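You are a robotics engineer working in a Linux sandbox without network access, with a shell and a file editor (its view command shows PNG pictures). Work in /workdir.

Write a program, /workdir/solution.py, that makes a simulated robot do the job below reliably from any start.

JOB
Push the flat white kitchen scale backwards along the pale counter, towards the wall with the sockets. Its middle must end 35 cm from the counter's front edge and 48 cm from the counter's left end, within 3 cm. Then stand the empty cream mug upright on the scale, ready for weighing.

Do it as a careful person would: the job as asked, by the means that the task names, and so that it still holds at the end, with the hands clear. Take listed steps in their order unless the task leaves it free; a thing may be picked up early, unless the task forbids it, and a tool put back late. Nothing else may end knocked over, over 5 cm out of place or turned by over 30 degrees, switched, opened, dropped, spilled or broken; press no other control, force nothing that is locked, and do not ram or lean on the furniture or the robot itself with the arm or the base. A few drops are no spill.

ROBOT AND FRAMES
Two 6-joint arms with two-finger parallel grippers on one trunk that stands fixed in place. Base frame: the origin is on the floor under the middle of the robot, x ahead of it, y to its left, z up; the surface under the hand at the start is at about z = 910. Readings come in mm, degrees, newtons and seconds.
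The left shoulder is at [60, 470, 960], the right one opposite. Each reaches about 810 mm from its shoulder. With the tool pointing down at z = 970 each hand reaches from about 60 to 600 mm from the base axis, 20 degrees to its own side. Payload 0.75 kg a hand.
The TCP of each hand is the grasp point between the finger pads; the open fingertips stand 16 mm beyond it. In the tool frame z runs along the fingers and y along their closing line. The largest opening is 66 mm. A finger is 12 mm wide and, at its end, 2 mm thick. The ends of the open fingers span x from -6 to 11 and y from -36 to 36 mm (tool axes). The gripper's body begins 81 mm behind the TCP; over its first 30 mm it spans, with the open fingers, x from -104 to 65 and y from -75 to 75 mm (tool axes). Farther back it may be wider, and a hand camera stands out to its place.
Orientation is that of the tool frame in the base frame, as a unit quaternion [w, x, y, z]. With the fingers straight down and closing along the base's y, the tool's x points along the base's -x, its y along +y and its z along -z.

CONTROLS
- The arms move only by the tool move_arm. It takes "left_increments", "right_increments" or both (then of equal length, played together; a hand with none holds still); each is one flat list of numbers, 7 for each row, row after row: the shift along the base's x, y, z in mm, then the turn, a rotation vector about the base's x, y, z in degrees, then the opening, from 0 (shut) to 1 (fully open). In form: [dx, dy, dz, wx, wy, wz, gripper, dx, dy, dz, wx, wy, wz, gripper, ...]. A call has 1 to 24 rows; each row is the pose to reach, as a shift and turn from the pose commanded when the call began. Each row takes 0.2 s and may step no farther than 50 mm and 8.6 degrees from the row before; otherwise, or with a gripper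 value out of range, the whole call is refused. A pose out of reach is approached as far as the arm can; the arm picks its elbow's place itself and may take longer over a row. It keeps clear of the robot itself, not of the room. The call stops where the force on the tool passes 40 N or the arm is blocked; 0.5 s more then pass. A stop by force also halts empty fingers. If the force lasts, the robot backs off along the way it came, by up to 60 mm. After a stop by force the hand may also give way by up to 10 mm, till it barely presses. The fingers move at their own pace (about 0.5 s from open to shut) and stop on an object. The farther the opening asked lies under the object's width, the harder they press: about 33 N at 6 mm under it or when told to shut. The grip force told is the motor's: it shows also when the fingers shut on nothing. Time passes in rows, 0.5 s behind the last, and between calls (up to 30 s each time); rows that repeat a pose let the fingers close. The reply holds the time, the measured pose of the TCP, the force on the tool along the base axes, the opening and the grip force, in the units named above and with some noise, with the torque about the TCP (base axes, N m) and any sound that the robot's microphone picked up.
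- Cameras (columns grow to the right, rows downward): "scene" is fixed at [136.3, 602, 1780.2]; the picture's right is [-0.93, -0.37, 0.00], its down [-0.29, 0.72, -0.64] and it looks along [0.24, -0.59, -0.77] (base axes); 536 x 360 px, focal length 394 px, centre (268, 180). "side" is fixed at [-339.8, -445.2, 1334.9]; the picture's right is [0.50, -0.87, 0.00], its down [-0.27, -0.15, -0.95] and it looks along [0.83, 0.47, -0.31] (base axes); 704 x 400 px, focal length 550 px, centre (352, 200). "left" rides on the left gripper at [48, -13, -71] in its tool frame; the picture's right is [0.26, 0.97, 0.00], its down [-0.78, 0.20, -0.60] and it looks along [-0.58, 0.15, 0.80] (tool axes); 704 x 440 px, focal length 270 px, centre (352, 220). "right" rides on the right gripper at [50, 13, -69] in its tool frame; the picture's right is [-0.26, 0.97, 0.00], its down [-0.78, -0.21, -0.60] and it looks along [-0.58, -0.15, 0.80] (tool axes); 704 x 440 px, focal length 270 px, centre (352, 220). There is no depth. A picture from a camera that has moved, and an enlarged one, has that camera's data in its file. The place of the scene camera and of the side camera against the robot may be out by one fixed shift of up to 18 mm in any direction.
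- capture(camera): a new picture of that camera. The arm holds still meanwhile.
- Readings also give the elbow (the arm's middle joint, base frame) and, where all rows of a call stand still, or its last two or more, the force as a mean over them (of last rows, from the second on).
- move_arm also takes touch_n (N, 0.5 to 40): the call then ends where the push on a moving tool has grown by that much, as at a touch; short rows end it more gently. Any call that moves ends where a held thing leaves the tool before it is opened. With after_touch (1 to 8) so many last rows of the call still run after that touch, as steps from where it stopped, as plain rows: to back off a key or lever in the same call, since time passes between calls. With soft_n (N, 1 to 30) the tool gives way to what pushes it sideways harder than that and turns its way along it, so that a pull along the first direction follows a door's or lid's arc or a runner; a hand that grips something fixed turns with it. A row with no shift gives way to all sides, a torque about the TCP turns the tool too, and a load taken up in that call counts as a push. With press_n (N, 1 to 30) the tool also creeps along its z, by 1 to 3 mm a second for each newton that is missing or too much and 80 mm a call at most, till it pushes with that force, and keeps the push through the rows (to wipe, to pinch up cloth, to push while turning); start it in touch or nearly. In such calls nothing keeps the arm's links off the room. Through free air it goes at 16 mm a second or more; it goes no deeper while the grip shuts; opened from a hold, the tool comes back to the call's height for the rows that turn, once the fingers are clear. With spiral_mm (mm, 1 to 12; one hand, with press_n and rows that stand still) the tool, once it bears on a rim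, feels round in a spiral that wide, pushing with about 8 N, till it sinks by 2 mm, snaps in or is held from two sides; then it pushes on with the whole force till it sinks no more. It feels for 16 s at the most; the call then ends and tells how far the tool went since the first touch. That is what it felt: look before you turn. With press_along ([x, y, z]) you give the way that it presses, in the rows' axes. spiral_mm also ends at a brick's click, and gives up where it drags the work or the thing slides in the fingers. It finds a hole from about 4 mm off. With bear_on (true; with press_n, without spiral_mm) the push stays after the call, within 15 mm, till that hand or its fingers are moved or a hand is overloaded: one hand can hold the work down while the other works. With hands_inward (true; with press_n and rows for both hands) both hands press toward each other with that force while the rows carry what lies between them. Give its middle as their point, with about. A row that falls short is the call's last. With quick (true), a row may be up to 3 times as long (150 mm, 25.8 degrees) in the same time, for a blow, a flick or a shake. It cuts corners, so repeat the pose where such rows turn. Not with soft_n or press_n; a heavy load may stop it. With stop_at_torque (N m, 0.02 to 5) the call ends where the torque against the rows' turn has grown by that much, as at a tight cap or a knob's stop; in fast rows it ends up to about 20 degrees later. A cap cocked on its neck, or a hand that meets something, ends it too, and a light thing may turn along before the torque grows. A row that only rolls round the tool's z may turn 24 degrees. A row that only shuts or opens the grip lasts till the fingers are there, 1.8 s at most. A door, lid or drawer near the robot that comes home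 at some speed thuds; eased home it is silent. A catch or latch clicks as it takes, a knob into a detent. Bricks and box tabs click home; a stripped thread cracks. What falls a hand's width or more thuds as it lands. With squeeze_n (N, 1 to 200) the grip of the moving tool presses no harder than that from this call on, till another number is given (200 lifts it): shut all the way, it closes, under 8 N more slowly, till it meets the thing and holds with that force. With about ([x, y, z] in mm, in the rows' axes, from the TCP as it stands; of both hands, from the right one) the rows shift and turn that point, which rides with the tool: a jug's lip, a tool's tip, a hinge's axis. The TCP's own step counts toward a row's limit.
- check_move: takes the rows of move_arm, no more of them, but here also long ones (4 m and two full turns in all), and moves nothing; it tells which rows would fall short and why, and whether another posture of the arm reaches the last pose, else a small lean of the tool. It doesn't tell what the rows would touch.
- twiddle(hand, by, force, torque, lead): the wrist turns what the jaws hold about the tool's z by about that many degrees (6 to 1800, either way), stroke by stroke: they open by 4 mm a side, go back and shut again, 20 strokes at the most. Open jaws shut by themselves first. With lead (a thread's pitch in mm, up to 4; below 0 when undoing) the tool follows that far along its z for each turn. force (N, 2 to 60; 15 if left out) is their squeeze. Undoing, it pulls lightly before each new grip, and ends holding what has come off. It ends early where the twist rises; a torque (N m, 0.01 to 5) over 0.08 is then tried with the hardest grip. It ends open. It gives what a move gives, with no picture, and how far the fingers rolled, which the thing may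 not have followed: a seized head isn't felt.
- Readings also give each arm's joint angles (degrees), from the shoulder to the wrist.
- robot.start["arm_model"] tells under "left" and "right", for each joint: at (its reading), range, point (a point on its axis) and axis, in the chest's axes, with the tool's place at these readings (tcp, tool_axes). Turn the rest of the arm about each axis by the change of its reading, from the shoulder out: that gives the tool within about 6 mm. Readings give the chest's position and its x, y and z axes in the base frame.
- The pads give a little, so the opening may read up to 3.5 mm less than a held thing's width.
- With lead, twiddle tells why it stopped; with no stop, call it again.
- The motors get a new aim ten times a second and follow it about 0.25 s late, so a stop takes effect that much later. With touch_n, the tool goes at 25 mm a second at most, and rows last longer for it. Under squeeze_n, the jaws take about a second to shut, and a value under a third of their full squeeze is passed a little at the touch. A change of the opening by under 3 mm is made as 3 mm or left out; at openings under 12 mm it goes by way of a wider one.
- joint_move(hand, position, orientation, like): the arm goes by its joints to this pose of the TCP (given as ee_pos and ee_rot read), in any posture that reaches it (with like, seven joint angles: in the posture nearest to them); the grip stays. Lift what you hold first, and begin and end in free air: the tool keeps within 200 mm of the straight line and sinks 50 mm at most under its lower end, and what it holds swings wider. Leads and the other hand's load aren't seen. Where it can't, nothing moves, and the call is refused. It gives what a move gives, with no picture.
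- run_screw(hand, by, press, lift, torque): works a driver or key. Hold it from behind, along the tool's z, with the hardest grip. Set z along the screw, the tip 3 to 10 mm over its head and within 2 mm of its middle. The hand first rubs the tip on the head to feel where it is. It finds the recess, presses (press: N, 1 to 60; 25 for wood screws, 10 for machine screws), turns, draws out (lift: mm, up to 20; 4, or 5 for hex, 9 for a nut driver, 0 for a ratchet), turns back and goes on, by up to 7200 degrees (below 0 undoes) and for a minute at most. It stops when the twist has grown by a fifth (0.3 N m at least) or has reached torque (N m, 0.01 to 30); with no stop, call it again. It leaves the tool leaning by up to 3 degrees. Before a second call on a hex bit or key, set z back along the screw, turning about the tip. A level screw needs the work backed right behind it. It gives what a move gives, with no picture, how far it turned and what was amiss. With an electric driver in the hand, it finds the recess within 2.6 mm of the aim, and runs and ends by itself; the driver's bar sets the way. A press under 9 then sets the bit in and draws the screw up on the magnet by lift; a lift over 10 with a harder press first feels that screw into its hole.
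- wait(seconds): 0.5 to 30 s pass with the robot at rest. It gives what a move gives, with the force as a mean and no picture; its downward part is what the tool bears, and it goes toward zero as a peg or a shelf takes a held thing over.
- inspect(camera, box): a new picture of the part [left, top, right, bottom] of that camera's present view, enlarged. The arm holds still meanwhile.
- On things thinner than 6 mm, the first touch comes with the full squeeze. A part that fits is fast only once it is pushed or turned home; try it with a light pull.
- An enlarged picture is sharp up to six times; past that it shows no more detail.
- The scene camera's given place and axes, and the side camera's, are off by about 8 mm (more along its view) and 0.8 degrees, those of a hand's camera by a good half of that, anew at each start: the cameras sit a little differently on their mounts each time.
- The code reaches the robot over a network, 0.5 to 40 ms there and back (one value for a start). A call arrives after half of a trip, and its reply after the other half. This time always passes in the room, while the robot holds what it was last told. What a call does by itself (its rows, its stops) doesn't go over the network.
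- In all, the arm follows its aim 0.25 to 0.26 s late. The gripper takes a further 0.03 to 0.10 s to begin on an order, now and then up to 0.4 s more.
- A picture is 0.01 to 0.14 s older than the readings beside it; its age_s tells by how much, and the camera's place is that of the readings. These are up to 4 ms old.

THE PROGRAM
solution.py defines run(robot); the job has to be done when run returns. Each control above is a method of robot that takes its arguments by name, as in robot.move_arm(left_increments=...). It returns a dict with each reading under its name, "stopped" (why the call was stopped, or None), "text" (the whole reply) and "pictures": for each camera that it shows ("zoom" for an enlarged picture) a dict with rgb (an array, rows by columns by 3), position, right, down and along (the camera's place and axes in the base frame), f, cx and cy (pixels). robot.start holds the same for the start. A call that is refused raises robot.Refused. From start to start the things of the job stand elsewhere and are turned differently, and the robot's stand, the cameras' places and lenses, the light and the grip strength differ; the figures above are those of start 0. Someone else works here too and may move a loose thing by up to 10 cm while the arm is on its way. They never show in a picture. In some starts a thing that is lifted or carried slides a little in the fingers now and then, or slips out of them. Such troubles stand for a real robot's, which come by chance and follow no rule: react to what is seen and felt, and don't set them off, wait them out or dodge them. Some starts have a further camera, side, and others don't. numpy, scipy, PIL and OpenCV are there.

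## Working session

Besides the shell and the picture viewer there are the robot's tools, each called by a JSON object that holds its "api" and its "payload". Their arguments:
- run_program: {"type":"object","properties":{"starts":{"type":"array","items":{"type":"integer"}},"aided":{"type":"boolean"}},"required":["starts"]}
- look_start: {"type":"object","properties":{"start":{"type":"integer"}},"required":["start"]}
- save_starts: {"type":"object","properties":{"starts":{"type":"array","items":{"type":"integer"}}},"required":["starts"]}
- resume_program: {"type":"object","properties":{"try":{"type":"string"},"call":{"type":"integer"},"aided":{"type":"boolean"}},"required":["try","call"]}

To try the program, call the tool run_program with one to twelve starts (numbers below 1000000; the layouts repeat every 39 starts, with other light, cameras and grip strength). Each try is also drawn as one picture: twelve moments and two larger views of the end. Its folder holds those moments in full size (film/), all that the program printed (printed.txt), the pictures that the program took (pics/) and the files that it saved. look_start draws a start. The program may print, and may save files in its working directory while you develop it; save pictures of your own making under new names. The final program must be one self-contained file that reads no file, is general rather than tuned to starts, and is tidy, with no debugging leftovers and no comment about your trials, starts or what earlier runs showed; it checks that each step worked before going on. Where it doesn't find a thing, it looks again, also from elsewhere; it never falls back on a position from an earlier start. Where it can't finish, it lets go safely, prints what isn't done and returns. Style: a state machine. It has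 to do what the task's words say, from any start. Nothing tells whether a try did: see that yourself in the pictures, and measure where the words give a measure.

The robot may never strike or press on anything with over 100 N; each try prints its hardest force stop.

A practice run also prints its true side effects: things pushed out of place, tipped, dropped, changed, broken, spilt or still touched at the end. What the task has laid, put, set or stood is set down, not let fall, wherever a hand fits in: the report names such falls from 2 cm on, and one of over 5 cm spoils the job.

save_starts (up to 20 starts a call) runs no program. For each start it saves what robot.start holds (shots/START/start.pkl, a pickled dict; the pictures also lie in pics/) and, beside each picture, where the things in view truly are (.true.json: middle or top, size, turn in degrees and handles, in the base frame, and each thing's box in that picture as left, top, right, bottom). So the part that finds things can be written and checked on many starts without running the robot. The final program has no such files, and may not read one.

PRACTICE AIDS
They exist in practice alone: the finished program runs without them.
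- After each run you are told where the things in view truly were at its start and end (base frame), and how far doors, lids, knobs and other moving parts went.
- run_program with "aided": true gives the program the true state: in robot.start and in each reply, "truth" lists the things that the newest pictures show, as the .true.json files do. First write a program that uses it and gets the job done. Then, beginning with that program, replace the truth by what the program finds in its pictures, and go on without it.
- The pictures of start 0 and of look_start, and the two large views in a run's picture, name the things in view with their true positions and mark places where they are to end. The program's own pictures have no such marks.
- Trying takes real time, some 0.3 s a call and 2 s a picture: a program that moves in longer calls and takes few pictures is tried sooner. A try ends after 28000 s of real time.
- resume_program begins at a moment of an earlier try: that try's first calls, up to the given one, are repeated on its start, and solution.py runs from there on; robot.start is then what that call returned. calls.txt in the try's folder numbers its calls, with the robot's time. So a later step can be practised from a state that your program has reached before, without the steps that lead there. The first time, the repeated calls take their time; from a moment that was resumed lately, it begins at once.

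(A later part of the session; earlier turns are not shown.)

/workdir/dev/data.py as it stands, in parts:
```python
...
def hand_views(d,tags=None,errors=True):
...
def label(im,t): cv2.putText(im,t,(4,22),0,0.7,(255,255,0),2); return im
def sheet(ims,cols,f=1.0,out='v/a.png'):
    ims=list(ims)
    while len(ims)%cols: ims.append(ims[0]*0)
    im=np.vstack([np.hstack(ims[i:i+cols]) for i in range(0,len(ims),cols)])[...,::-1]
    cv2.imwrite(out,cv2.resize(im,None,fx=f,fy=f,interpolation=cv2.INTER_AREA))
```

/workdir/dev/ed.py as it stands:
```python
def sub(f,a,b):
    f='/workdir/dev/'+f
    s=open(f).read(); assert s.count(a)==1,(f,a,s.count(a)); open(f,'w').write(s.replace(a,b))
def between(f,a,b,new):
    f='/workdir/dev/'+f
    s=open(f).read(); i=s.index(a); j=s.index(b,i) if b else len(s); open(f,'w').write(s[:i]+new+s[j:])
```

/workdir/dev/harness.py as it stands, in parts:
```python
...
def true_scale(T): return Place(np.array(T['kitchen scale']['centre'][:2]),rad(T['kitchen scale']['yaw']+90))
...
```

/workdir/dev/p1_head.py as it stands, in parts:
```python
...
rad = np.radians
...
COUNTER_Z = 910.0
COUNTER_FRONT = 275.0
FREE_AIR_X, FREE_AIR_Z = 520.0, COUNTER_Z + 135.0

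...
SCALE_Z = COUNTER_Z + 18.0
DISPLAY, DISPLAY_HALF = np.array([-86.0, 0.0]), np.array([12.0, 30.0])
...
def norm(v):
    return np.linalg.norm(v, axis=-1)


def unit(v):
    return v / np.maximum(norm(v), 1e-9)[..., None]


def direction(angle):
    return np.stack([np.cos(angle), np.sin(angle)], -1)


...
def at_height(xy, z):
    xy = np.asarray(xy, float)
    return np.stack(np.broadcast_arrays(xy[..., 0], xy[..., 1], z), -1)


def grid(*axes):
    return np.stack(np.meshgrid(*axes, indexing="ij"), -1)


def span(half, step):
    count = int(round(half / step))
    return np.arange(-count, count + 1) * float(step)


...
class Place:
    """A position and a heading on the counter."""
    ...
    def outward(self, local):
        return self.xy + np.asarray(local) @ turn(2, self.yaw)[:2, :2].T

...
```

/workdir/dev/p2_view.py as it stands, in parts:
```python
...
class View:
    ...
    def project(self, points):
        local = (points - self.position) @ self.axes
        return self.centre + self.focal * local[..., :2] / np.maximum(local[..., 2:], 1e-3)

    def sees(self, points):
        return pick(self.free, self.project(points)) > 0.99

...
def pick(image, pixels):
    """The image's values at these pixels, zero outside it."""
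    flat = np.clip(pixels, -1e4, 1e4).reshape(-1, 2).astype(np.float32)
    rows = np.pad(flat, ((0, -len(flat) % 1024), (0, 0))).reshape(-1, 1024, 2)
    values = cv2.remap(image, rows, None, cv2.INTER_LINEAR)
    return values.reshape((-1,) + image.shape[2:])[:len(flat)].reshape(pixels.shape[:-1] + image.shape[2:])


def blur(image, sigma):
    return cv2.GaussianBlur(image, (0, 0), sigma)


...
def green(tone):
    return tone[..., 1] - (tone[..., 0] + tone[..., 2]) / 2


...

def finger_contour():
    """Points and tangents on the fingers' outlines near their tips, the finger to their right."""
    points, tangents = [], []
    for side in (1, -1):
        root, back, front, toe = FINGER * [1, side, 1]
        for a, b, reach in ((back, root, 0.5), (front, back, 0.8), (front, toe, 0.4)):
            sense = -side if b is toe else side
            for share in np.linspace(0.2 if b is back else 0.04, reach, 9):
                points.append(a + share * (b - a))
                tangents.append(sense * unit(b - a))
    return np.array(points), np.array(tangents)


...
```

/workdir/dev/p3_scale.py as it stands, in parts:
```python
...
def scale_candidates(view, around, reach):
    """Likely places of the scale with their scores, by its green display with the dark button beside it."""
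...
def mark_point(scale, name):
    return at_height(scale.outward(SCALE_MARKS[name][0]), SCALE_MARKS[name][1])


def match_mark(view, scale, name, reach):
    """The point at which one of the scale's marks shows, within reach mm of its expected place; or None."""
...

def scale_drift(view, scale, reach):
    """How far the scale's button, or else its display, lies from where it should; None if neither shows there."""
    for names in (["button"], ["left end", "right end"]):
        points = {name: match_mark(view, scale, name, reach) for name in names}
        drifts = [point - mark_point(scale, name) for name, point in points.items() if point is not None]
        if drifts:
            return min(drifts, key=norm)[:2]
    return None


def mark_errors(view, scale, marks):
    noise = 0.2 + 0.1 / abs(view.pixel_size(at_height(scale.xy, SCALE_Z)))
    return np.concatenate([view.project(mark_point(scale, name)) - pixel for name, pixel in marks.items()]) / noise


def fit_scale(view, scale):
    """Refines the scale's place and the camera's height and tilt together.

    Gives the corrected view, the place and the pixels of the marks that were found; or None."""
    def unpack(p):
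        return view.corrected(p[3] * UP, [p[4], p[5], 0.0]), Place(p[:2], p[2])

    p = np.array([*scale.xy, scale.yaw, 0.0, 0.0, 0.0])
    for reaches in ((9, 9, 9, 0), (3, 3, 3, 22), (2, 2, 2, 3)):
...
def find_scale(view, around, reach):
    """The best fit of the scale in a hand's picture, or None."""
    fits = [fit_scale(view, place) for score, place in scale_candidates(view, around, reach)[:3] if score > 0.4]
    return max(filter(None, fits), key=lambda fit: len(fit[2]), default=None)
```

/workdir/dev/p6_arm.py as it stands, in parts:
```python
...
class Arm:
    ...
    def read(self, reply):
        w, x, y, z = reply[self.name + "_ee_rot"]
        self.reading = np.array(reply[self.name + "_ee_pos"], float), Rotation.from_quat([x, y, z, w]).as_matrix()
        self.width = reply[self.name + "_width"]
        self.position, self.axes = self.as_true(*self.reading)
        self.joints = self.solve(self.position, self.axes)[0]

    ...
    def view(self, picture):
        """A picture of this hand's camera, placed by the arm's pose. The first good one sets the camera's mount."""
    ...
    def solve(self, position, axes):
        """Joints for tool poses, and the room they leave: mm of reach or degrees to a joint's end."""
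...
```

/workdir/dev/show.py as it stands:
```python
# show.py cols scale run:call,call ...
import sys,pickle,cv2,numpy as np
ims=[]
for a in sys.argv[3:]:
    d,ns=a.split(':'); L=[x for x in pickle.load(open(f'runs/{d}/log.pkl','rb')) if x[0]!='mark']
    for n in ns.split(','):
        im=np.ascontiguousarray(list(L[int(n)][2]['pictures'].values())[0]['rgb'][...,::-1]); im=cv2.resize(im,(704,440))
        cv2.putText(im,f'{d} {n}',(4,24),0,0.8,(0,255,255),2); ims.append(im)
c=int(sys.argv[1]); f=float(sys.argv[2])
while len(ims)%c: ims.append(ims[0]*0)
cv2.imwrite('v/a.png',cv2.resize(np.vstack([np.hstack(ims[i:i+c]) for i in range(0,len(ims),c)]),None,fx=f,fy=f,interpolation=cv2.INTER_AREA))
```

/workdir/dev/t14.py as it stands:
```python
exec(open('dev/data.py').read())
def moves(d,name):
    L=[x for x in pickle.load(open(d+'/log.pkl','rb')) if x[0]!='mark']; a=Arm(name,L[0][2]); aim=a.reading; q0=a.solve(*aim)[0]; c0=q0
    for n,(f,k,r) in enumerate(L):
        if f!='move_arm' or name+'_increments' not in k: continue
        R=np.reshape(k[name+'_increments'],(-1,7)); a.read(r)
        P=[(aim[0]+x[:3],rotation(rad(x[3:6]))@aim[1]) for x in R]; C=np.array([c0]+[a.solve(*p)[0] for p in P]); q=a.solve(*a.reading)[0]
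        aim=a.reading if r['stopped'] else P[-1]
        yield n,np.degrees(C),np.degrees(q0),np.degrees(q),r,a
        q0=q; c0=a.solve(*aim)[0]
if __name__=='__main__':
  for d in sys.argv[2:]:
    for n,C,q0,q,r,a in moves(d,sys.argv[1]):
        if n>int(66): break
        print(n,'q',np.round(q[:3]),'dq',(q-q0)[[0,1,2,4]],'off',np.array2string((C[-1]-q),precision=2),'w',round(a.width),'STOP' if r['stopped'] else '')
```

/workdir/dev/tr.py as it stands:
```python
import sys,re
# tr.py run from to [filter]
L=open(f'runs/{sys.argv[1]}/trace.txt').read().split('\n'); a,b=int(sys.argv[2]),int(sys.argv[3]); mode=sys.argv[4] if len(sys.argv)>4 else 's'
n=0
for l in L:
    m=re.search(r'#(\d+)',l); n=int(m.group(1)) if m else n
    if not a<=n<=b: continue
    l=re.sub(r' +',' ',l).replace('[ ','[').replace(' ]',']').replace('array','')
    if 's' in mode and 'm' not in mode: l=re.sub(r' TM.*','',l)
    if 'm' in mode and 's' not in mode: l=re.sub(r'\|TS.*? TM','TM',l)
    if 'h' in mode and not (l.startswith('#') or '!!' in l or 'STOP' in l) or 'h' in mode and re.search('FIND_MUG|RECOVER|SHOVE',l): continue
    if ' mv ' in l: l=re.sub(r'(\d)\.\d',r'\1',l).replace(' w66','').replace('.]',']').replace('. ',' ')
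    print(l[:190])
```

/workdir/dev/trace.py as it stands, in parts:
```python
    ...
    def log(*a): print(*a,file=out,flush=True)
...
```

```bash
cd /workdir; cat > dev/t17.py <<'E'
exec(open('dev/t14.py').read().split("if __name__")[0])
np.set_printoptions(precision=2)
d,name,a0,b0=sys.argv[1:5]
for n,C,q0,q,r,a in moves('runs/'+d,name):
    if int(a0)<=n<=int(b0): print(n,'q',np.round(q).astype(int),'dq',(q-q0)[[1,2,4]],'dc',(C[-1]-C[0])[[1,2,4]],'off',(C[-1]-q)[[0,1,2,4]],'sp',round(a.solve(*a.reading)[1]),'STOP' if r['stopped'] else '')
E
python3 dev/t17.py 010_start2 right 158 173;  python3 dev/t17.py 010_start2 right 204 231; python3 dev/show.py 3 0.6 010_start2:161,169,177,94,96,122
```

```text
158 q [ 61  32  57  15  44 -12] dq [ 64.8  -47.59 -53.92] dc [ 65.9  -48.89 -53.75] off [ 0.6   0.04 -0.36 -0.97] sp 48 
160 q [ 61  52  21   7  66 -10] dq [ 19.68 -36.52  21.94] dc [ 20.49 -38.2   23.36] off [ 0.54  0.85 -2.04  0.45] sp 2 
162 q [ 61  53  26   7  60 -11] dq [ 1.34  5.6  -5.71] dc [ 1.08  6.64 -6.49] off [ 0.48  0.59 -1.   -0.33] sp 5 
163 q [ 61  53  23   7  61 -12] dq [-0.26 -2.91  0.9 ] dc [-2.34 -0.55 -0.39] off [ 0.16 -1.49  1.36 -1.62] sp 3 
164 q [ 61  52  28   7  59 -11] dq [-0.37  4.73 -2.28] dc [ 0.34  3.34 -1.29] off [ 0.49 -0.79 -0.03 -0.62] sp 6 
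165 q [ 62  52  28   7  59 -11] dq [-0.19  0.04  0.22] dc [0. 0. 0.] off [ 0.42 -0.6  -0.07 -0.84] sp 6 
166 q [ 61  56  18   7  66 -10] dq [  4.3  -10.28   6.5 ] dc [  6.34 -14.6    8.73] off [ 0.22  1.44 -4.39  1.39] sp 1 
167 q [ 62  57  18   7  65 -10] dq [ 0.36  0.57 -0.46] dc [-2.11  0.23 -0.14] off [ 0.49 -1.03 -4.73  1.71] sp 1 
168 q [ 61  57  15   7  67 -10] dq [ 0.22 -3.49  2.15] dc [-3.47  0.35 -0.02] off [ 0.19 -4.72 -0.9  -0.46] sp 0 
170 q [ 61  56  20   8  65 -11] dq [-1.21  5.47 -2.35] dc [-25.03  46.94 -21.22] off [ -2.82 -28.54  40.57 -19.33] sp 2 STOP
171 q [ 61  50  31   7  59 -11] dq [-5.7  10.32 -5.81] dc [-28.54  40.57 -19.33] off [ -2.77 -22.84  30.25 -13.52] sp 9 STOP
172 q [ 61  48  33   7  58 -11] dq [-1.6   2.43 -0.99] dc [-22.84  30.25 -13.52] off [ -2.85 -21.24  27.82 -12.53] sp 11 STOP
173 q [ 61  49  33   7  58 -11] dq [ 0.04 -0.35 -0.  ] dc [0. 0. 0.] off [ 0.04 -0.04  0.35  0.  ] sp 11 
205 q [58 30 51  3 66 -5] dq [ 66.09 -57.69 -29.58] dc [ 67.32 -59.66 -28.79] off [ 0.17  0.52  0.41 -0.48] sp 37 
207 q [59 33 54  5 56 -7] dq [ 3.01  2.5  -9.8 ] dc [ 2.94  3.1  -9.67] off [ 0.16  0.45  1.   -0.35] sp 42 
209 q [60 34 59  4 49 -8] dq [ 1.39  4.62 -6.87] dc [ 1.86  4.08 -6.43] off [0.27 0.92 0.47 0.09] sp 51 
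210 q [60 34 58  4 49 -7] dq [ 0.35 -0.36  0.13] dc [ 0.45 -1.63  0.84] off [ 0.22  1.03 -0.8   0.79] sp 50 
211 q [60 35 58  4 50 -7] dq [ 0.19 -0.49  0.47] dc [0. 0. 0.] off [ 0.14  0.84 -0.31  0.32] sp 49 
212 q [60 35 55  4 53 -7] dq [ 0.43 -2.89  3.28] dc [ 0.03 -3.28  3.49] off [-0.2   0.44 -0.69  0.53] sp 43 
213 q [60 35 54  4 53 -7] dq [ 0.03 -0.3   0.19] dc [-2.85  0.95 -0.66] off [-0.08 -2.44  0.56 -0.32] sp 43 
214 q [60 35 55  4 53 -7] dq [-0.39  0.45 -0.66] dc [-0.61  0.66 -0.45] off [ 0.22 -2.65  0.77 -0.11] sp 44 
216 q [ 53  31  60   6  51 -10] dq [-3.27  4.87 -1.23] dc [-3.21  5.13 -1.71] off [-0.3  -2.59  1.03 -0.59] sp 54 
218 q [ 46  30  59   8  54 -14] dq [-1.03 -1.15  2.37] dc [-0.96 -1.7   3.01] off [-0.2  -2.53  0.47  0.05] sp 51 
220 q [ 39  31  56  10  55 -17] dq [ 0.72 -2.46  1.34] dc [ 3.55 -3.32  1.58] off [-0.17  0.31 -0.39  0.3 ] sp 46 
222 q [ 34  34  52  12  58 -19] dq [ 3.14 -4.28  2.34] dc [ 3.1  -4.23  2.38] off [-0.06  0.26 -0.33  0.34] sp 38 
224 q [ 30  38  45  12  61 -20] dq [ 4.16 -7.4   3.8 ] dc [ 4.01 -7.06  3.44] off [-0.14  0.1   0.01 -0.02] sp 25 
226 q [ 30  38  46  12  60 -20] dq [ 0.01  1.84 -1.48] dc [-2.66  2.73 -1.83] off [-0.2  -2.57  0.89 -0.37] sp 28 
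227 q [ 30  38  48  13  59 -21] dq [-0.27  1.39 -1.28] dc [-0.59  1.7  -1.61] off [-0.2  -2.9   1.21 -0.71] sp 31 
228 q [ 30  37  50  13  57 -21] dq [-0.75  1.87 -1.82] dc [-0.14  1.77 -1.59] off [-0.18 -2.29  1.12 -0.49] sp 34 
229 q [ 30  36  52  13  55 -22] dq [-0.99  2.1  -1.91] dc [-0.07  1.65 -1.54] off [-0.16 -1.36  0.67 -0.11] sp 37 
230 q [ 29  36  52  14  55 -22] dq [-0.02  0.06 -0.15] dc [-1.21  0.22 -0.26] off [-0.19 -2.55  0.83 -0.22] sp 38 
231 q [ 29  36  52  14  54 -22] dq [-0.75  0.1  -0.19] dc [0. 0. 0.] off [-0.08 -1.8   0.73 -0.04] sp 38 
```

View /workdir/v/a.png

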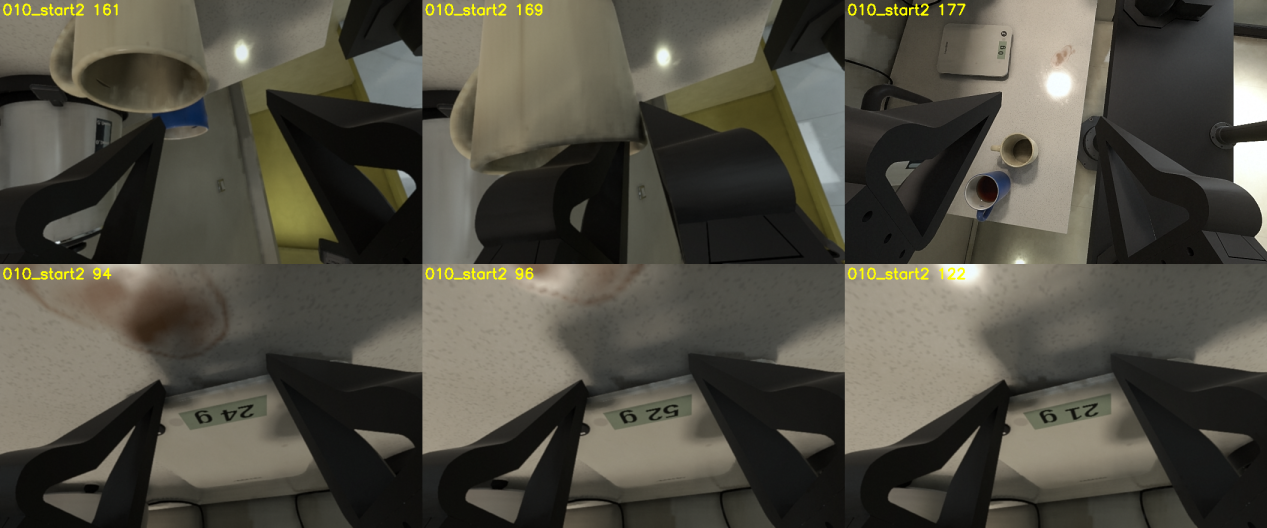

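```bash
cd /workdir; python3 dev/tr.py 010_start19 0 300 sh | cut -c1-130; python3 dev/tr.py 010_start19 0 36 s | cut -c1-100; python3 dev/show.py 3 0.6 010_start19:$(grep "pic left" runs/010_start19/trace.txt | sed 's/ *#\([0-9]*\) .*/\1/' | sed -n '2,7p' | paste -sd,)
```

```text
#0 0s SEARCH |TS[417. -313.]0
#6 10s SURVEY |TS[417. -313.]0 d[-16.2 -11.7]-2.7
 !! Setback("the counter's corner isn't to be made out")
#23 40s SURVEY |TS[417. -313.]0 d[10.8 -10.6]0.2
 !! Setback("the counter's corner isn't to be made out")
#43 89s SURVEY |TS[417. -313.]0 d[-2.5 -12.9]-0.0
 !! Setback("the counter's corner isn't to be made out")
#63 139s SURVEY |TS[417. -313.]0 d[-2.4 -13.3]-0.4
 !! Setback("the counter's corner isn't to be made out")
#83 188s SURVEY |TS[417. -313.]0 d[8.6 -5.1]0.7
 !! Setback("the counter's corner isn't to be made out")
#101 226s SURVEY |TS[417. -313.]0 d[6.4 -5.4]0.7
#119 274s CHOOSE miss[206.9 139.1] others[([434.5, 120.4])] |TS[417. -313.]0 d[5.5 -4.8]0.1
#119 274s PUSH right hold60 tilt6 shift[140.8 139.] |TS[417. -313.]0 d[5.5 -4.8]0.1
#155 318s SURVEY |TS[548. -180.]7 d[7.8 -3.2]-6.9
#159 328s CHOOSE miss[76.1 0.6] others[([436., 119.])] |TS[548. -180.]7 d[8.5 -4.9]0.0
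#159 328s PUSH right hold0 tilt12 shift[75.7 6.] |TS[548. -180.]7 d[8.5 -4.9]0.0
#185 360s SURVEY |TS[626. -173.]7 d[-0.7 8.7]0.0
#189 369s CHOOSE miss[-2.1 -7.5] others[([436. , 116.6])] |TS[626. -173.]7 d[9. -4.9]-0.5
#189 369s PICK_UP right s1 t30 h72 turn-24 to[635. -177.9]1023.0 |TS[626. -173.]7 d[9. -4.9]-0.5
#198 386s CARRY |TS[626. -173.]7 d[9. -4.9]-0.5
#214 398s SET_DOWN |TS[626. -173.]7 d[9. -4.9]-0.5
 #215 mv r at[611 -147 1016] err[-0 1 -9] F[-3 -2 -2] w4 STOP stopped in row 2 (right hand): the force on the tool passed its limi
#222 408s SURVEY |TS[626. -173.]7 d[9. -4.9]-0.5
#226 419s CHOOSE miss[-3.9 -5.3] others[([434.5, 113.9])] |TS[626. -173.]7 d[9.1 -10.1]-0.6
#227 425s END |TS[626. -173.]7 d[9.1 -10.1]-0.6
#0 0s SEARCH |TS[417. -313.]0
 #1 pic scene |TS[417. -313.]0
 #2 pic side |TS[417. -313.]0
 #6 pic left |TS[417. -313.]0
 trust l dP[0. -0. 7.4] dA[-3.7 -0.1 -0.] tw[-3.7 -0.1 -0.] tcp[0. -0. 7.4] calTrue
#6 10s SURVEY |TS[417. -313.]0 d[-16.2 -11.7]-2.7
 #9 pic left |TS[417. -313.]0 d[-16.2 -11.7]-2.7
 #11 pic left |TS[417. -313.]0 d[12.4 -5.9]0.8
 #13 pic left |TS[417. -313.]0 d[4.3 -9.8]0.7
 #15 pic left |TS[417. -313.]0 d[8.1 -12.7]0.3
 #17 pic left |TS[417. -313.]0 d[0.6 -7.]0.0
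 #19 pic left |TS[417. -313.]0 d[-6.2 -10.]-1.1
 #21 pic left |TS[417. -313.]0 d[-3.7 -8.9]-0.3
 #23 pic left |TS[417. -313.]0 d[8.3 -6.2]0.9
 !! Setback("the counter's corner isn't to be made out")
#23 40s RECOVER |TS[417. -313.]0 d[10.8 -10.6]0.2
#23 40s SURVEY |TS[417. -313.]0 d[10.8 -10.6]0.2
 #25 pic left |TS[417. -313.]0 d[10.8 -10.6]0.2
 #29 pic left |TS[417. -313.]0 d[-3.2 -12.6]-0.4
 #31 pic left |TS[417. -313.]0 d[6.9 -5.6]0.7
 #33 pic left |TS[417. -313.]0 d[3.6 -8.7]1.3
```

View /workdir/v/a.png

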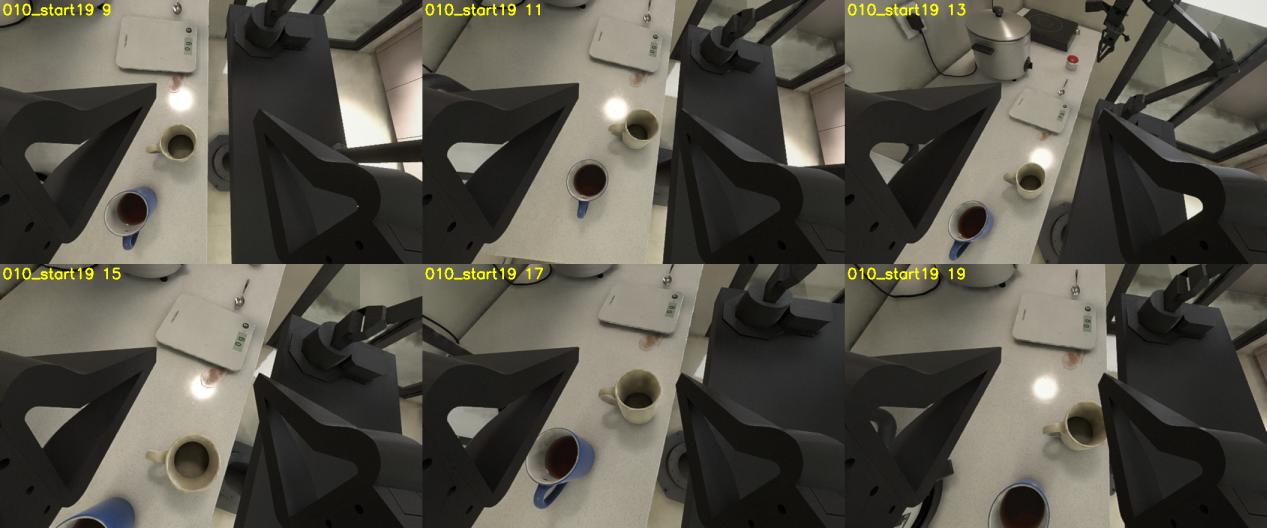

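```bash
cd /workdir; python3 dev/tr.py 010_start19 190 226 m | cut -c1-110; python3 dev/tr.py 010_start13 0 300 smh | cut -c1-170; python3 dev/t17.py 010_start19 right 213 216
```

```text
 #190 mv l at[263 481 1123] err[-6 1 -6] F[10 -1 8] 
 #191 mv r at[288 -30 1088] err[-1 2 -7] F[-6 -14 -6] 
 #192 pic right TM[340.4 -14.] z910.0 t0 d[7.1 -3.]0
 trust r dP[0. 0. -4.3] dA[-0.3 1.4 0.] tw[1. 5.3 -1.] tcp[0. 0. -8.6] calTrue
 #193 mv r at[302 6 1036] err[1 -0 -1] F[-9 -15 -5] 
 #194 pic right TM[340.4 -14.] z910.0 t0 d[-3.9 9.1]0
 trust r dP[0. 0. 1.5] dA[-0.2 -0.6 0.] tw[0.8 4.7 -1.] tcp[0. 0. -7.1] calTrue
 #195 mv r at[299 12 993] err[-2 0 -1] F[1 3 6] 
 #196 mv r at[304 12 996] err[1 0 0] F[-7 -14 -3] 
 #197 mv r at[301 13 996] err[-0 0 0] F[4 5 3] 
#198 386s CARRY TM[338.7 -11.2] z909.0 t3 d[-2.9 7.2]-4
 #199 mv r at[301 13 1006] err[-1 0 -6] F[-1 -0 -12] w4 
 #200 mv r at[304 12 1010] err[2 -0 -1] F[0 3 -8] w4 
 #201 mv r at[301 13 1013] err[-1 0 1] F[4 6 -8] w4 
 #202 pic right TM[340.8 -9.6] z928.0 t3 d[-5. 5.6]-5
 #203 mv r at[362 -21 1015] err[-0 -0 2] F[-11 -15 -9] w4 
 #204 pic right TM[400.4 -45.] z931.0 t3 d[-5.3 5.3]0
 #205 mv r at[425 -54 1026] err[0 -1 -0] F[-14 -15 -11] w4 
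 #206 pic right TM[460.1 -80.3] z942.0 t3 d[-5.7 5.]5
 #207 mv r at[470 -78 1029] err[0 -1 -1] F[-18 -13 -11] w4 
 #208 pic right TM[505. -105.3] z945.0 t3 d[-5.9 3.5]8
 #209 mv r at[517 -100 1029] err[-0 0 -1] F[-21 -13 -12] w4 
 #210 pic right TM[550. -128.3] z945.0 t3 d[-5.6 1.2]11
 #211 mv r at[563 -125 1029] err[-0 -0 -1] F[-24 -14 -12] w4 
 #212 pic right TM[596. -155.] z945.0 t4 d[-6.3 2.5]15
 #213 mv r at[611 -149 1030] err[0 -0 -0] F[-30 -16 -14] w4 
 #214 pic right TM[641.1 -179.] z946.0 t4 d[-6.1 1.2]18
#214 398s SET_DOWN TM[641.1 -179.] z946.0 t4 d[-6.1 1.2]18
 #215 mv r at[611 -147 1016] err[-0 1 -9] F[-3 -2 -2] w4 STOP stopped in row 2 (right hand): the force on the 
 #216 mv r at[613 -148 1028] err[1 0 3] F[-0 0 -12] w4 
 #217 mv r at[610 -149 1016] err[-0 -0 -0] F[34 17 6] w4 
 #218 mv r at[610 -149 1011] err[-1 -0 1] F[32 17 6] w4 
 #219 mv r at[609 -150 1011] err[-1 -1 9] F[27 15 7] w4 
 #220 mv r at[608 -150 1011] err[-0 0 0] F[16 9 -2] w4 
 #222 mv r at[604 -155 1073] err[0 -0 10] F[-6 -2 -10] 
#222 408s SURVEY TM[642. -179.] z928.0 t0 d[-7. 1.1]-15
 #226 pic left TM[642. -179.] z928.0 t0 d[-7. 1.1]-15
 trust l dP[0. 0. 0.8] dA[-0.6 0. 0.5] tw[-3.1 -0.8 -0.9] tcp[0. -0. 6.7] calTrue
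#226 419s FIND_MUG TM[642. -179.] z928.0 t0 d[11.5 -11.6]-15
#226 419s CHOOSE miss[-3.9 -5.3] others[([434.5, 113.9])] TM[642. -179.] z928.0 t0 d[11.5 -11.6]-15
#0 0s SEARCH |TS[439. -67.]0 TM[456.4 94.9] z910.0 t0
#7 14s SURVEY |TS[439. -67.]0 d[12.5 -7.3]0.6 TM[456.4 94.9] z910.0 t0
#11 22s SEARCH |TS[439. -67.]0 d[12.5 -7.3]0.6 TM[456.4 94.9] z910.0 t0
#15 28s SURVEY |TS[439. -67.]0 d[13.9 -10.1]-1.0 TM[456.4 94.9] z910.0 t0 d[8.1 -7.3]3
#21 38s CHOOSE miss[186.1 -60.3] others[([511. , 248.9])] |TS[439. -67.]0 d[-1.2 0.1]0.5 TM[456.4 94.9] z910.0 t0 d[-0.9 0.9]3
#21 38s PICK_UP left s-1 t6 h-120 turn0 to[350. 172.9]1005.0 |TS[439. -67.]0 d[-1.2 0.1]0.5 TM[456.4 94.9] z910.0 t0 d[-0.9 0.9]3
#28 58s CARRY |TS[439. -67.]0 d[-1.2 0.1]0.5 TM[449.8 92.6] z910.0 t0 d[4. 4.4]10
#36 64s SET_DOWN |TS[439. -67.]0 d[-1.2 0.1]0.5 TM[351.8 170.6] z928.0 t0 d[-1.8 2.2]10
#43 73s SURVEY |TS[439. -67.]0 d[-1.2 0.1]0.5 TM[352.8 172.] z910.0 t0 d[-2.8 0.9]9
#49 86s SEARCH |TS[439. -67.]0 d[-1.2 0.1]0.5 TM[352.8 172.] z910.0 t0 d[-2.8 0.9]9
#53 92s SURVEY |TS[439. -67.]0 d[5.4 8.8]-0.0 TM[352.8 172.] z910.0 t0 d[-2.8 0.9]9
#55 96s CHOOSE miss[186.2 -60.2] others[([518.5, 253.5])] |TS[439. -67.]0 d[-5.8 2.5]0.8 TM[352.8 172.] z910.0 t0 d[-5.3 2.]-6
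#55 96s PUSH left hold-60 tilt24 shift[64.5 -61.8] |TS[439. -67.]0 d[-5.8 2.5]0.8 TM[352.8 172.] z910.0 t0 d[-5.3 2.]-6
#81 130s SURVEY |TS[456. -163.]-1 d[25.1 59.3]1.8 TM[352.8 172.] z910.0 t0 d[-5.3 2.]-6
#87 142s CHOOSE miss[168.9 37.2] others[([518.5, 253.5])] |TS[456. -163.]-1 d[-4.1 -2.3]0.9 TM[352.8 172.] z910.0 t0 d[-3.8 -0.1]-6
#87 142s PUSH right hold30 tilt12 shift[103.8 37.3] |TS[456. -163.]-1 d[-4.1 -2.3]0.9 TM[352.8 172.] z910.0 t0 d[-3.8 -0.1]-6
#114 176s SURVEY |TS[556. -132.]0 d[2. -1.4]-0.1 TM[352.8 172.] z910.0 t0 d[-3.8 -0.1]-6
#118 186s CHOOSE miss[68.7 1.9] others[([523. , 251.6])] |TS[556. -132.]0 d[4.5 -0.1]-0.4 TM[352.8 172.] z910.0 t0 d[2.2 1.6]0
#118 186s PUSH right hold0 tilt18 shift[68.7 1.9] |TS[556. -132.]0 d[4.5 -0.1]-0.4 TM[352.8 172.] z910.0 t0 d[2.2 1.6]0
#143 217s SURVEY |TS[626. -125.]-1 d[3.2 -9.]0.6 TM[352.8 172.] z910.0 t0 d[2.2 1.6]0
#147 228s CHOOSE miss[-2.2 -3.9] others[([520. , 249.7])] |TS[626. -125.]-1 d[2.8 -4.7]-0.4 TM[352.8 172.] z910.0 t0 d[-0.8 -0.3]0
#147 228s PICK_UP left s1 t6 h-90 turn0 to[350. 66.4]1005.0 |TS[626. -125.]-1 d[2.8 -4.7]-0.4 TM[352.8 172.] z910.0 t0 d[-0.8 -0.3]0
#156 253s CARRY |TS[626. -125.]-1 d[2.8 -4.7]-0.4 TM[351.8 172.] z910.0 t0 d[-2.2 -0.]0
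#164 258s SET_DOWN |TS[626. -125.]-1 d[2.8 -4.7]-0.4 TM[352.8 61.] z924.0 t2 d[-2.8 5.4]0
#171 268s SURVEY |TS[626. -125.]-1 d[2.8 -4.7]-0.4 TM[352.8 63.] z910.0 t0 d[-2.8 3.4]0
#175 277s CHOOSE miss[-1.7 -6.1] others[([521.5, 247.3])] |TS[626. -125.]-1 d[3.8 -5.4]-0.4 TM[352.8 63.] z910.0 t0 d[0.7 -3.2]-3
#175 277s PICK_UP right s1 t36 h48 turn0 to[623. -134.5]1023.0 |TS[626. -125.]-1 d[3.8 -5.4]-0.4 TM[352.8 63.] z910.0 t0 d[0.7 -3.2]-3
#184 295s CARRY |TS[626. -125.]-1 d[3.8 -5.4]-0.4 TM[352. 60.3] z908.0 t2 d[4.6 -0.8]2
#198 305s SET_DOWN |TS[626. -125.]-1 d[3.8 -5.4]-0.4 TM[624. -132.7] z945.0 t6 d[-1. -1.8]2
#206 315s SURVEY |TS[626. -125.]-1 d[3.8 -5.4]-0.4 TM[630.7 -128.7] z928.0 t0 d[-7.7 -5.8]-4
#210 326s CHOOSE miss[-3.6 -4.7] others[([517. , 245.8])] |TS[626. -125.]-1 d[1.7 -9.2]-0.1 TM[630.7 -128.7] z928.0 t0 d[3.3 -9.5]None
#211 332s END |TS[626. -125.]-1 d[1.7 -9.2]-0.1 TM[630.7 -128.7] z928.0 t0 d[3.3 -9.5]None
213 q [ 28  40  39   9  70 -23] dq [  9.43 -16.89   8.01] dc [  8.94 -15.82   7.02] off [ 0.1  -0.12 -1.45  0.12] sp 18 
215 q [ 28  40  42   8  67 -23] dq [-0.15  2.86 -2.32] dc [-3.16  3.72 -2.6 ] off [ 0.31 -3.14 -0.58 -0.17] sp 21 STOP
216 q [ 28  40  40   8  68 -23] dq [-0.14 -1.79  0.74] dc [-3.14 -1.68  0.23] off [-0.13 -3.    0.1  -0.51] sp 19 
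```

```bash
cd /workdir; cat > dev/t18.py <<'E'
exec(open('dev/data.py').read())
ims=[]
for d in sys.argv[1:]:
    for tag,a,v,im,T in hand_views('runs/'+d,['survey','search']):
        S=true_scale(T); f=find_scale(v,S.xy,(230,230))
        if f is None or len(f[2])<4:
            c=scale_candidates(v,S.xy,(230,230))[:2]
            print(d,a.n,tag,None if f is None else list(f[2]),[(round(float(s),2),(p.xy-S.xy).round()) for s,p in c])
            if f is None:
                u=v.project(at_height(S.xy,SCALE_Z)).astype(int); im=cv2.copyMakeBorder(im,200,200,200,200,0)[u[1]+100:u[1]+300,u[0]+80:u[0]+320]
                ims.append(label(cv2.resize(im,None,fx=1.5,fy=1.5),f'{d[9:]} {a.n}'))
sheet(ims[:12],4,0.9)
E
python3 dev/t18.py 010_start{2,3,7,13,14} | cut -c1-150
```

```text
010_start2 7 survey None [(0.56, array([ 92., 156.])), (0.52, array([-48., 178.]))]
010_start2 31 survey ['left end', 'button', 'logo'] [(0.8, array([  5., -11.])), (0.57, array([144., 127.]))]
010_start2 35 survey None [(0.91, array([15., -6.])), (0.53, array([100., 122.]))]
010_start2 236 survey ['left end', 'button', 'logo'] [(0.86, array([ 2., -1.])), (0.54, array([-49.,  -1.]))]
010_start2 238 survey ['left end', 'button', 'logo'] [(0.9, array([4., 7.])), (0.9, array([4., 6.]))]
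010_start3 5 search None [(0.55, array([5., 1.])), (0.5, array([ -56., -102.]))]
010_start3 21 survey ['right end', 'button', 'logo'] [(0.82, array([11., -5.])), (0.51, array([-39.,  94.]))]
010_start3 33 survey ['right end', 'button', 'logo'] [(0.8, array([ 21., -12.])), (0.55, array([60.,  4.]))]
010_start3 45 survey ['right end', 'button', 'logo'] [(0.81, array([18., -8.])), (0.55, array([85.,  9.]))]
010_start3 57 survey ['right end', 'button', 'logo'] [(0.82, array([ 18., -10.])), (0.54, array([-146.,  210.]))]
010_start3 69 survey ['right end', 'button', 'logo'] [(0.81, array([ 18., -10.])), (0.53, array([-139.,  195.]))]
010_start3 81 survey ['right end', 'button', 'logo'] [(0.8, array([14., -5.])), (0.53, array([-147.,  198.]))]
010_start3 93 survey ['right end', 'button', 'logo'] [(0.82, array([14., -5.])), (0.51, array([75., 12.]))]
010_start3 105 survey None [(0.66, array([16., -2.])), (0.54, array([-66., 143.]))]
010_start3 117 survey ['right end', 'button', 'logo'] [(0.77, array([14., -8.])), (0.52, array([-219.,  129.]))]
010_start3 119 survey ['right end', 'button', 'logo'] [(0.78, array([18., -5.])), (0.53, array([ 28., 165.]))]
010_start3 132 survey None [(0.68, array([ 16., -10.])), (0.51, array([-176.,  161.]))]
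010_start13 5 search None [(0.55, array([-41., 196.])), (0.54, array([-277., -191.]))]
010_start13 9 survey None [(0.55, array([73., 21.])), (0.53, array([94., 93.]))]
010_start13 11 survey None [(0.79, array([ 18., -52.])), (0.62, array([ 69., 132.]))]
010_start13 15 search ['left end', 'button', 'logo'] [(0.74, array([ 14., -20.])), (0.54, array([-6., 57.]))]
010_start13 19 survey None [(0.55, array([141., 135.])), (0.46, array([-60.,  -6.]))]
010_start13 47 survey None [(0.58, array([-179.,  187.])), (0.53, array([ 15., 255.]))]
010_start13 49 survey None [(0.61, array([-25.,   6.])), (0.51, array([2., 4.]))]
010_start13 53 search ['left end', 'button', 'logo'] [(0.6, array([-2.,  2.])), (0.49, array([-265., -183.]))]
010_start13 85 survey ['right end', 'button', 'logo'] [(0.74, array([  0., -29.])), (0.57, array([ -8., -11.]))]
010_start14 9 survey ['left end', 'button', 'logo'] [(0.86, array([-4., 12.])), (0.52, array([ 97., 139.]))]
```

View /workdir/v/a.png

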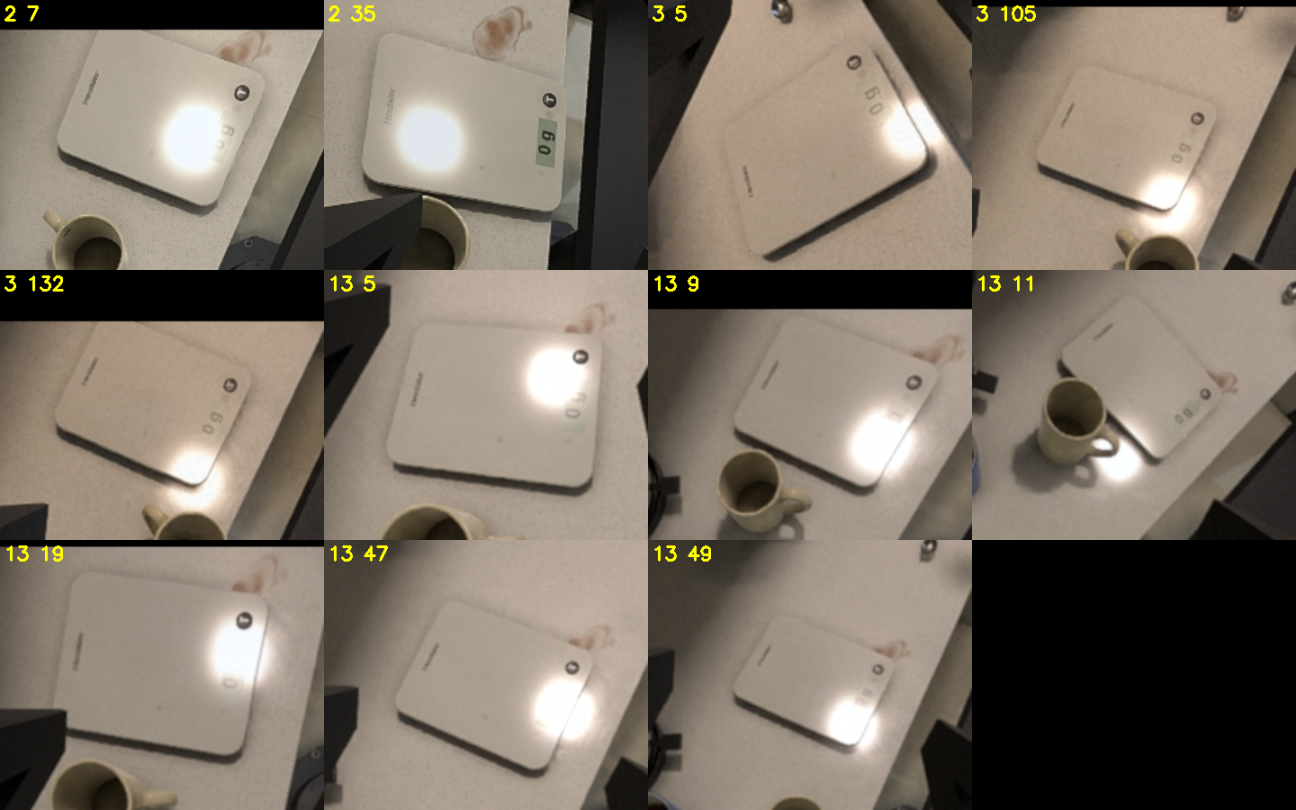

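```bash
cd /workdir; cat > /tmp/e3.py <<'E'
import sys; sys.path.insert(0,'dev')
from ed import *
f='p3_scale.py'
between(f,"def scale_drift(","def mark_errors",'''def scale_drift(view, scale, reach):
    """How far the scale's button, or else its green display, lies from where it should.

    None if it isn't within reach of there; zero if the picture doesn't cover that place."""
    button = match_mark(view, scale, "button", reach)
    if button is not None:
        return (button - mark_point(scale, "button"))[:2]
    patch, offsets = grid(span(DISPLAY_HALF[0] + 5, 1), span(DISPLAY_HALF[1] + 5, 1)), grid(span(reach, 1), span(reach, 1))
    window = DISPLAY + grid(span(DISPLAY_HALF[0] + 5 + reach, 1), span(DISPLAY_HALF[1] + 5 + reach, 1))
    pixels = view.project(at_height(scale.outward(window), SCALE_Z))
    free = (pick(view.free, pixels) > 0.99).astype(np.float32)
    tint = green(pick(blur(view.tone, 1.0), pixels)) * free
    inside = (np.abs(patch) <= DISPLAY_HALF).all(-1).astype(np.float32)
    (within, covered), (around, rim) = ([cv2.matchTemplate(image, part, cv2.TM_CCORR) for image in (tint, free)]
                                        for part in (inside, 1 - inside))
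    if covered[reach, reach] < 0.55 * inside.sum():
        return np.zeros(2)
    score = within / np.maximum(covered, 0.5 * inside.sum()) - around / np.maximum(rim, 1)
    offset = offsets[np.unravel_index(np.argmax(score), score.shape)]
    return scale.outward(offset) - scale.xy if score.max() > 0.015 and np.abs(offset).max() < reach else None


''')
sub('p2_view.py',"def finger_contour():",'''def find_glare(view):
    """The lamp's mirror image, far under the counter, from the dazzling spot that it makes on it; or None."""
    cells = at_height(grid(COUNTER_FRONT + np.arange(0, 400, 4.0), view.position[1] + span(300, 4)), COUNTER_Z)
    brightness = blur(pick(view.tone.min(-1), view.project(cells)) * view.sees(cells), 2.0)
    spot = cells[np.unravel_index(np.argmax(brightness), brightness.shape)]
    if brightness.max() < max(np.log(235), np.median(brightness[view.sees(cells)]) + 0.2):
        return None
    return spot + (spot - view.position) * LAMP_HEIGHT / (view.position[2] - COUNTER_Z)


def finger_contour():''')
sub('p1_head.py',"FREE_AIR_X, FREE","LAMP_HEIGHT = 1500.0\nFREE_AIR_X, FREE")
E
python3 /tmp/e3.py; cat > dev/t19.py <<'E'
exec(open('dev/data.py').read())
for d in sys.argv[1:]:
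    G=[];n=0
    for tag,a,v,im,T in hand_views('runs/'+d,['survey','search']):
        g=find_glare(v); n+=1
        if g is not None: G.append((v.position,unit(g-v.position),g))
    if len(G)<3: print(d,len(G),n); continue
    P=np.array([g[0] for g in G]); D=np.array([g[1] for g in G]); M=np.array([g[2] for g in G])
    f=least_squares(lambda x:np.cross(unit(x-P),D).ravel(),np.median(M,0),loss='cauchy',f_scale=0.03)
    print(d,len(G),n,f.x,np.percentile(np.degrees(norm(f.fun.reshape(-1,3))),[50,80,100]),np.median(M,0),M.std(0))
E
python3 dev/t19.py 010_start{2,3,7,13,14,19} 009_start0 008_start{4,8,12,15,17}
cat > dev/t16.py <<'E'
exec(open('dev/data.py').read())
mm=match_mark
for d in sys.argv[1:]:
    out=''
    for tag,a,v,im,T in hand_views('runs/'+d,['push','shove']):
        if a.position[2]>1000: continue
        S=true_scale(T); match_mark=mm; b=scale_drift(v,S,20); match_mark=lambda *a:None
        r=scale_drift(v,S,20); w=[scale_drift(v,Place(S.xy+(r if r is not None else 0)+28*direction(rad(k)),S.yaw),12) for k in(0,40,-40)]
        out+=f' {a.n}:'+('N' if r is None else '0' if not r.any() else f'{r[0]:.0f},{r[1]:.0f}')+('' if b is None or r is not None and (b==r).all() else f'b{b[0]:.0f},{b[1]:.0f}')+'!'*sum(x is not None and x.any() for x in w)
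    print(d,out)
E
python3 dev/t16.py 010_start{2,13,19} 009_start{0,3}
```

```text
010_start2 14 17 [ 449.8 -665.8 -298.3] [1.5 2.6 4.1] [ 468.2 -793.9 -590. ] [56.4 66.2  0. ]
010_start3 25 25 [ 464.1 -556.7 -213. ] [1.1 2.3 3.9] [ 495.4 -733.9 -590. ] [37.9 63.6  0. ]
010_start7 12 13 [ 445.5 -702.2 -518.2] [1.3 2.3 2.5] [ 453.6 -735.2 -590. ] [38.2 53.7  0. ]
010_start13 17 18 [  515.5 -1054.7 -1076.8] [2.  2.5 6.4] [ 486.9 -805.3 -590. ] [72.3 67.9  0. ]
010_start14 14 15 [ 465.4 -663.4 -607.4] [1.6 2.2 4.4] [ 466.4 -655.2 -590. ] [47.1 64.3  0. ]
010_start19 23 51 [ 464.3 -786.3 -496.8] [1.2 2.  3.6] [ 471.8 -828.8 -590. ] [40.8 46.5  0. ]
009_start0 5 6 [  489.3 -1212.4 -1218.2] [ 1.3 11.9 48.3] [ 449.3 -887.  -590. ] [ 52.2 862.3   0. ]
008_start4 3 3 [ 493.6 -576.8 -360.1] [2.  2.3 2.4] [ 523.3 -658.8 -590. ] [52.3 48.1  0. ]
008_start8 3 3 [ 505.5 -578.5 -295.2] [0.6 0.6 0.6] [ 543.9 -701.3 -590. ] [22.6  7.4  0. ]
008_start12 1 3
008_start15 1 3
008_start17 3 3 [ 530.9 -298.3 -197.3] [0.7 1.2 1.5] [ 563.7 -465.  -590. ] [39.9 18.   0. ]
010_start2  27:-7,-9 52:-4,-9b-2,-5 56:-3,-13 58:-2,-12 60:-2,-12 62:-2,-13 64:-2,-11 66:-2,-12 68:-2,-13 80:1,2 88:1,0 92:-3,2 94:-2,-0 96:-2,2 108:-2,1 116:2,1 120:-2,2 122:-1,1 134:-1,-0 142:0 146:0 148:-0,1 150:1,2
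010_start13  63:0,10b-1,18 71:4,0b4,1 75:10,-11 77:0 79:0 93:0b1,-9 100:0b6,-6 104:0b2,-5 106:0b1,-3 108:0b1,-3 110:0b1,-3 112:0b0,-2 123:9,-5 131:6,-3 135:5,-2 137:3,-4 139:3,-2 141:1,-1
010_start19  128:7,-5 135:3,-3b3,-3 139:0,-3b1,-2 141:0,-1b1,-1 143:1,-1b2,-0 145:1,1b1,1 147:1,3b1,3 149:1,3b1,3 151:1,3b0,3 153:2,3b1,3 165:14,11 173:2,9 177:1,11 179:-0,10 181:1,10 183:-0,10
009_start0  17:1,9b1,6 19:1,7b1,5 22:-0,6b-1,4 24:1,6b0,4 26:-0,5b-0,4 28:1,5b1,3
009_start3  17:-3,3b-6,1 19:2,1b-3,-2 22:0b-0,-2 24:0b0,-1 26:0b1,-1 28:0b1,-0 30:0b2,-2 32:0b2,-1 34:0b2,-1
```

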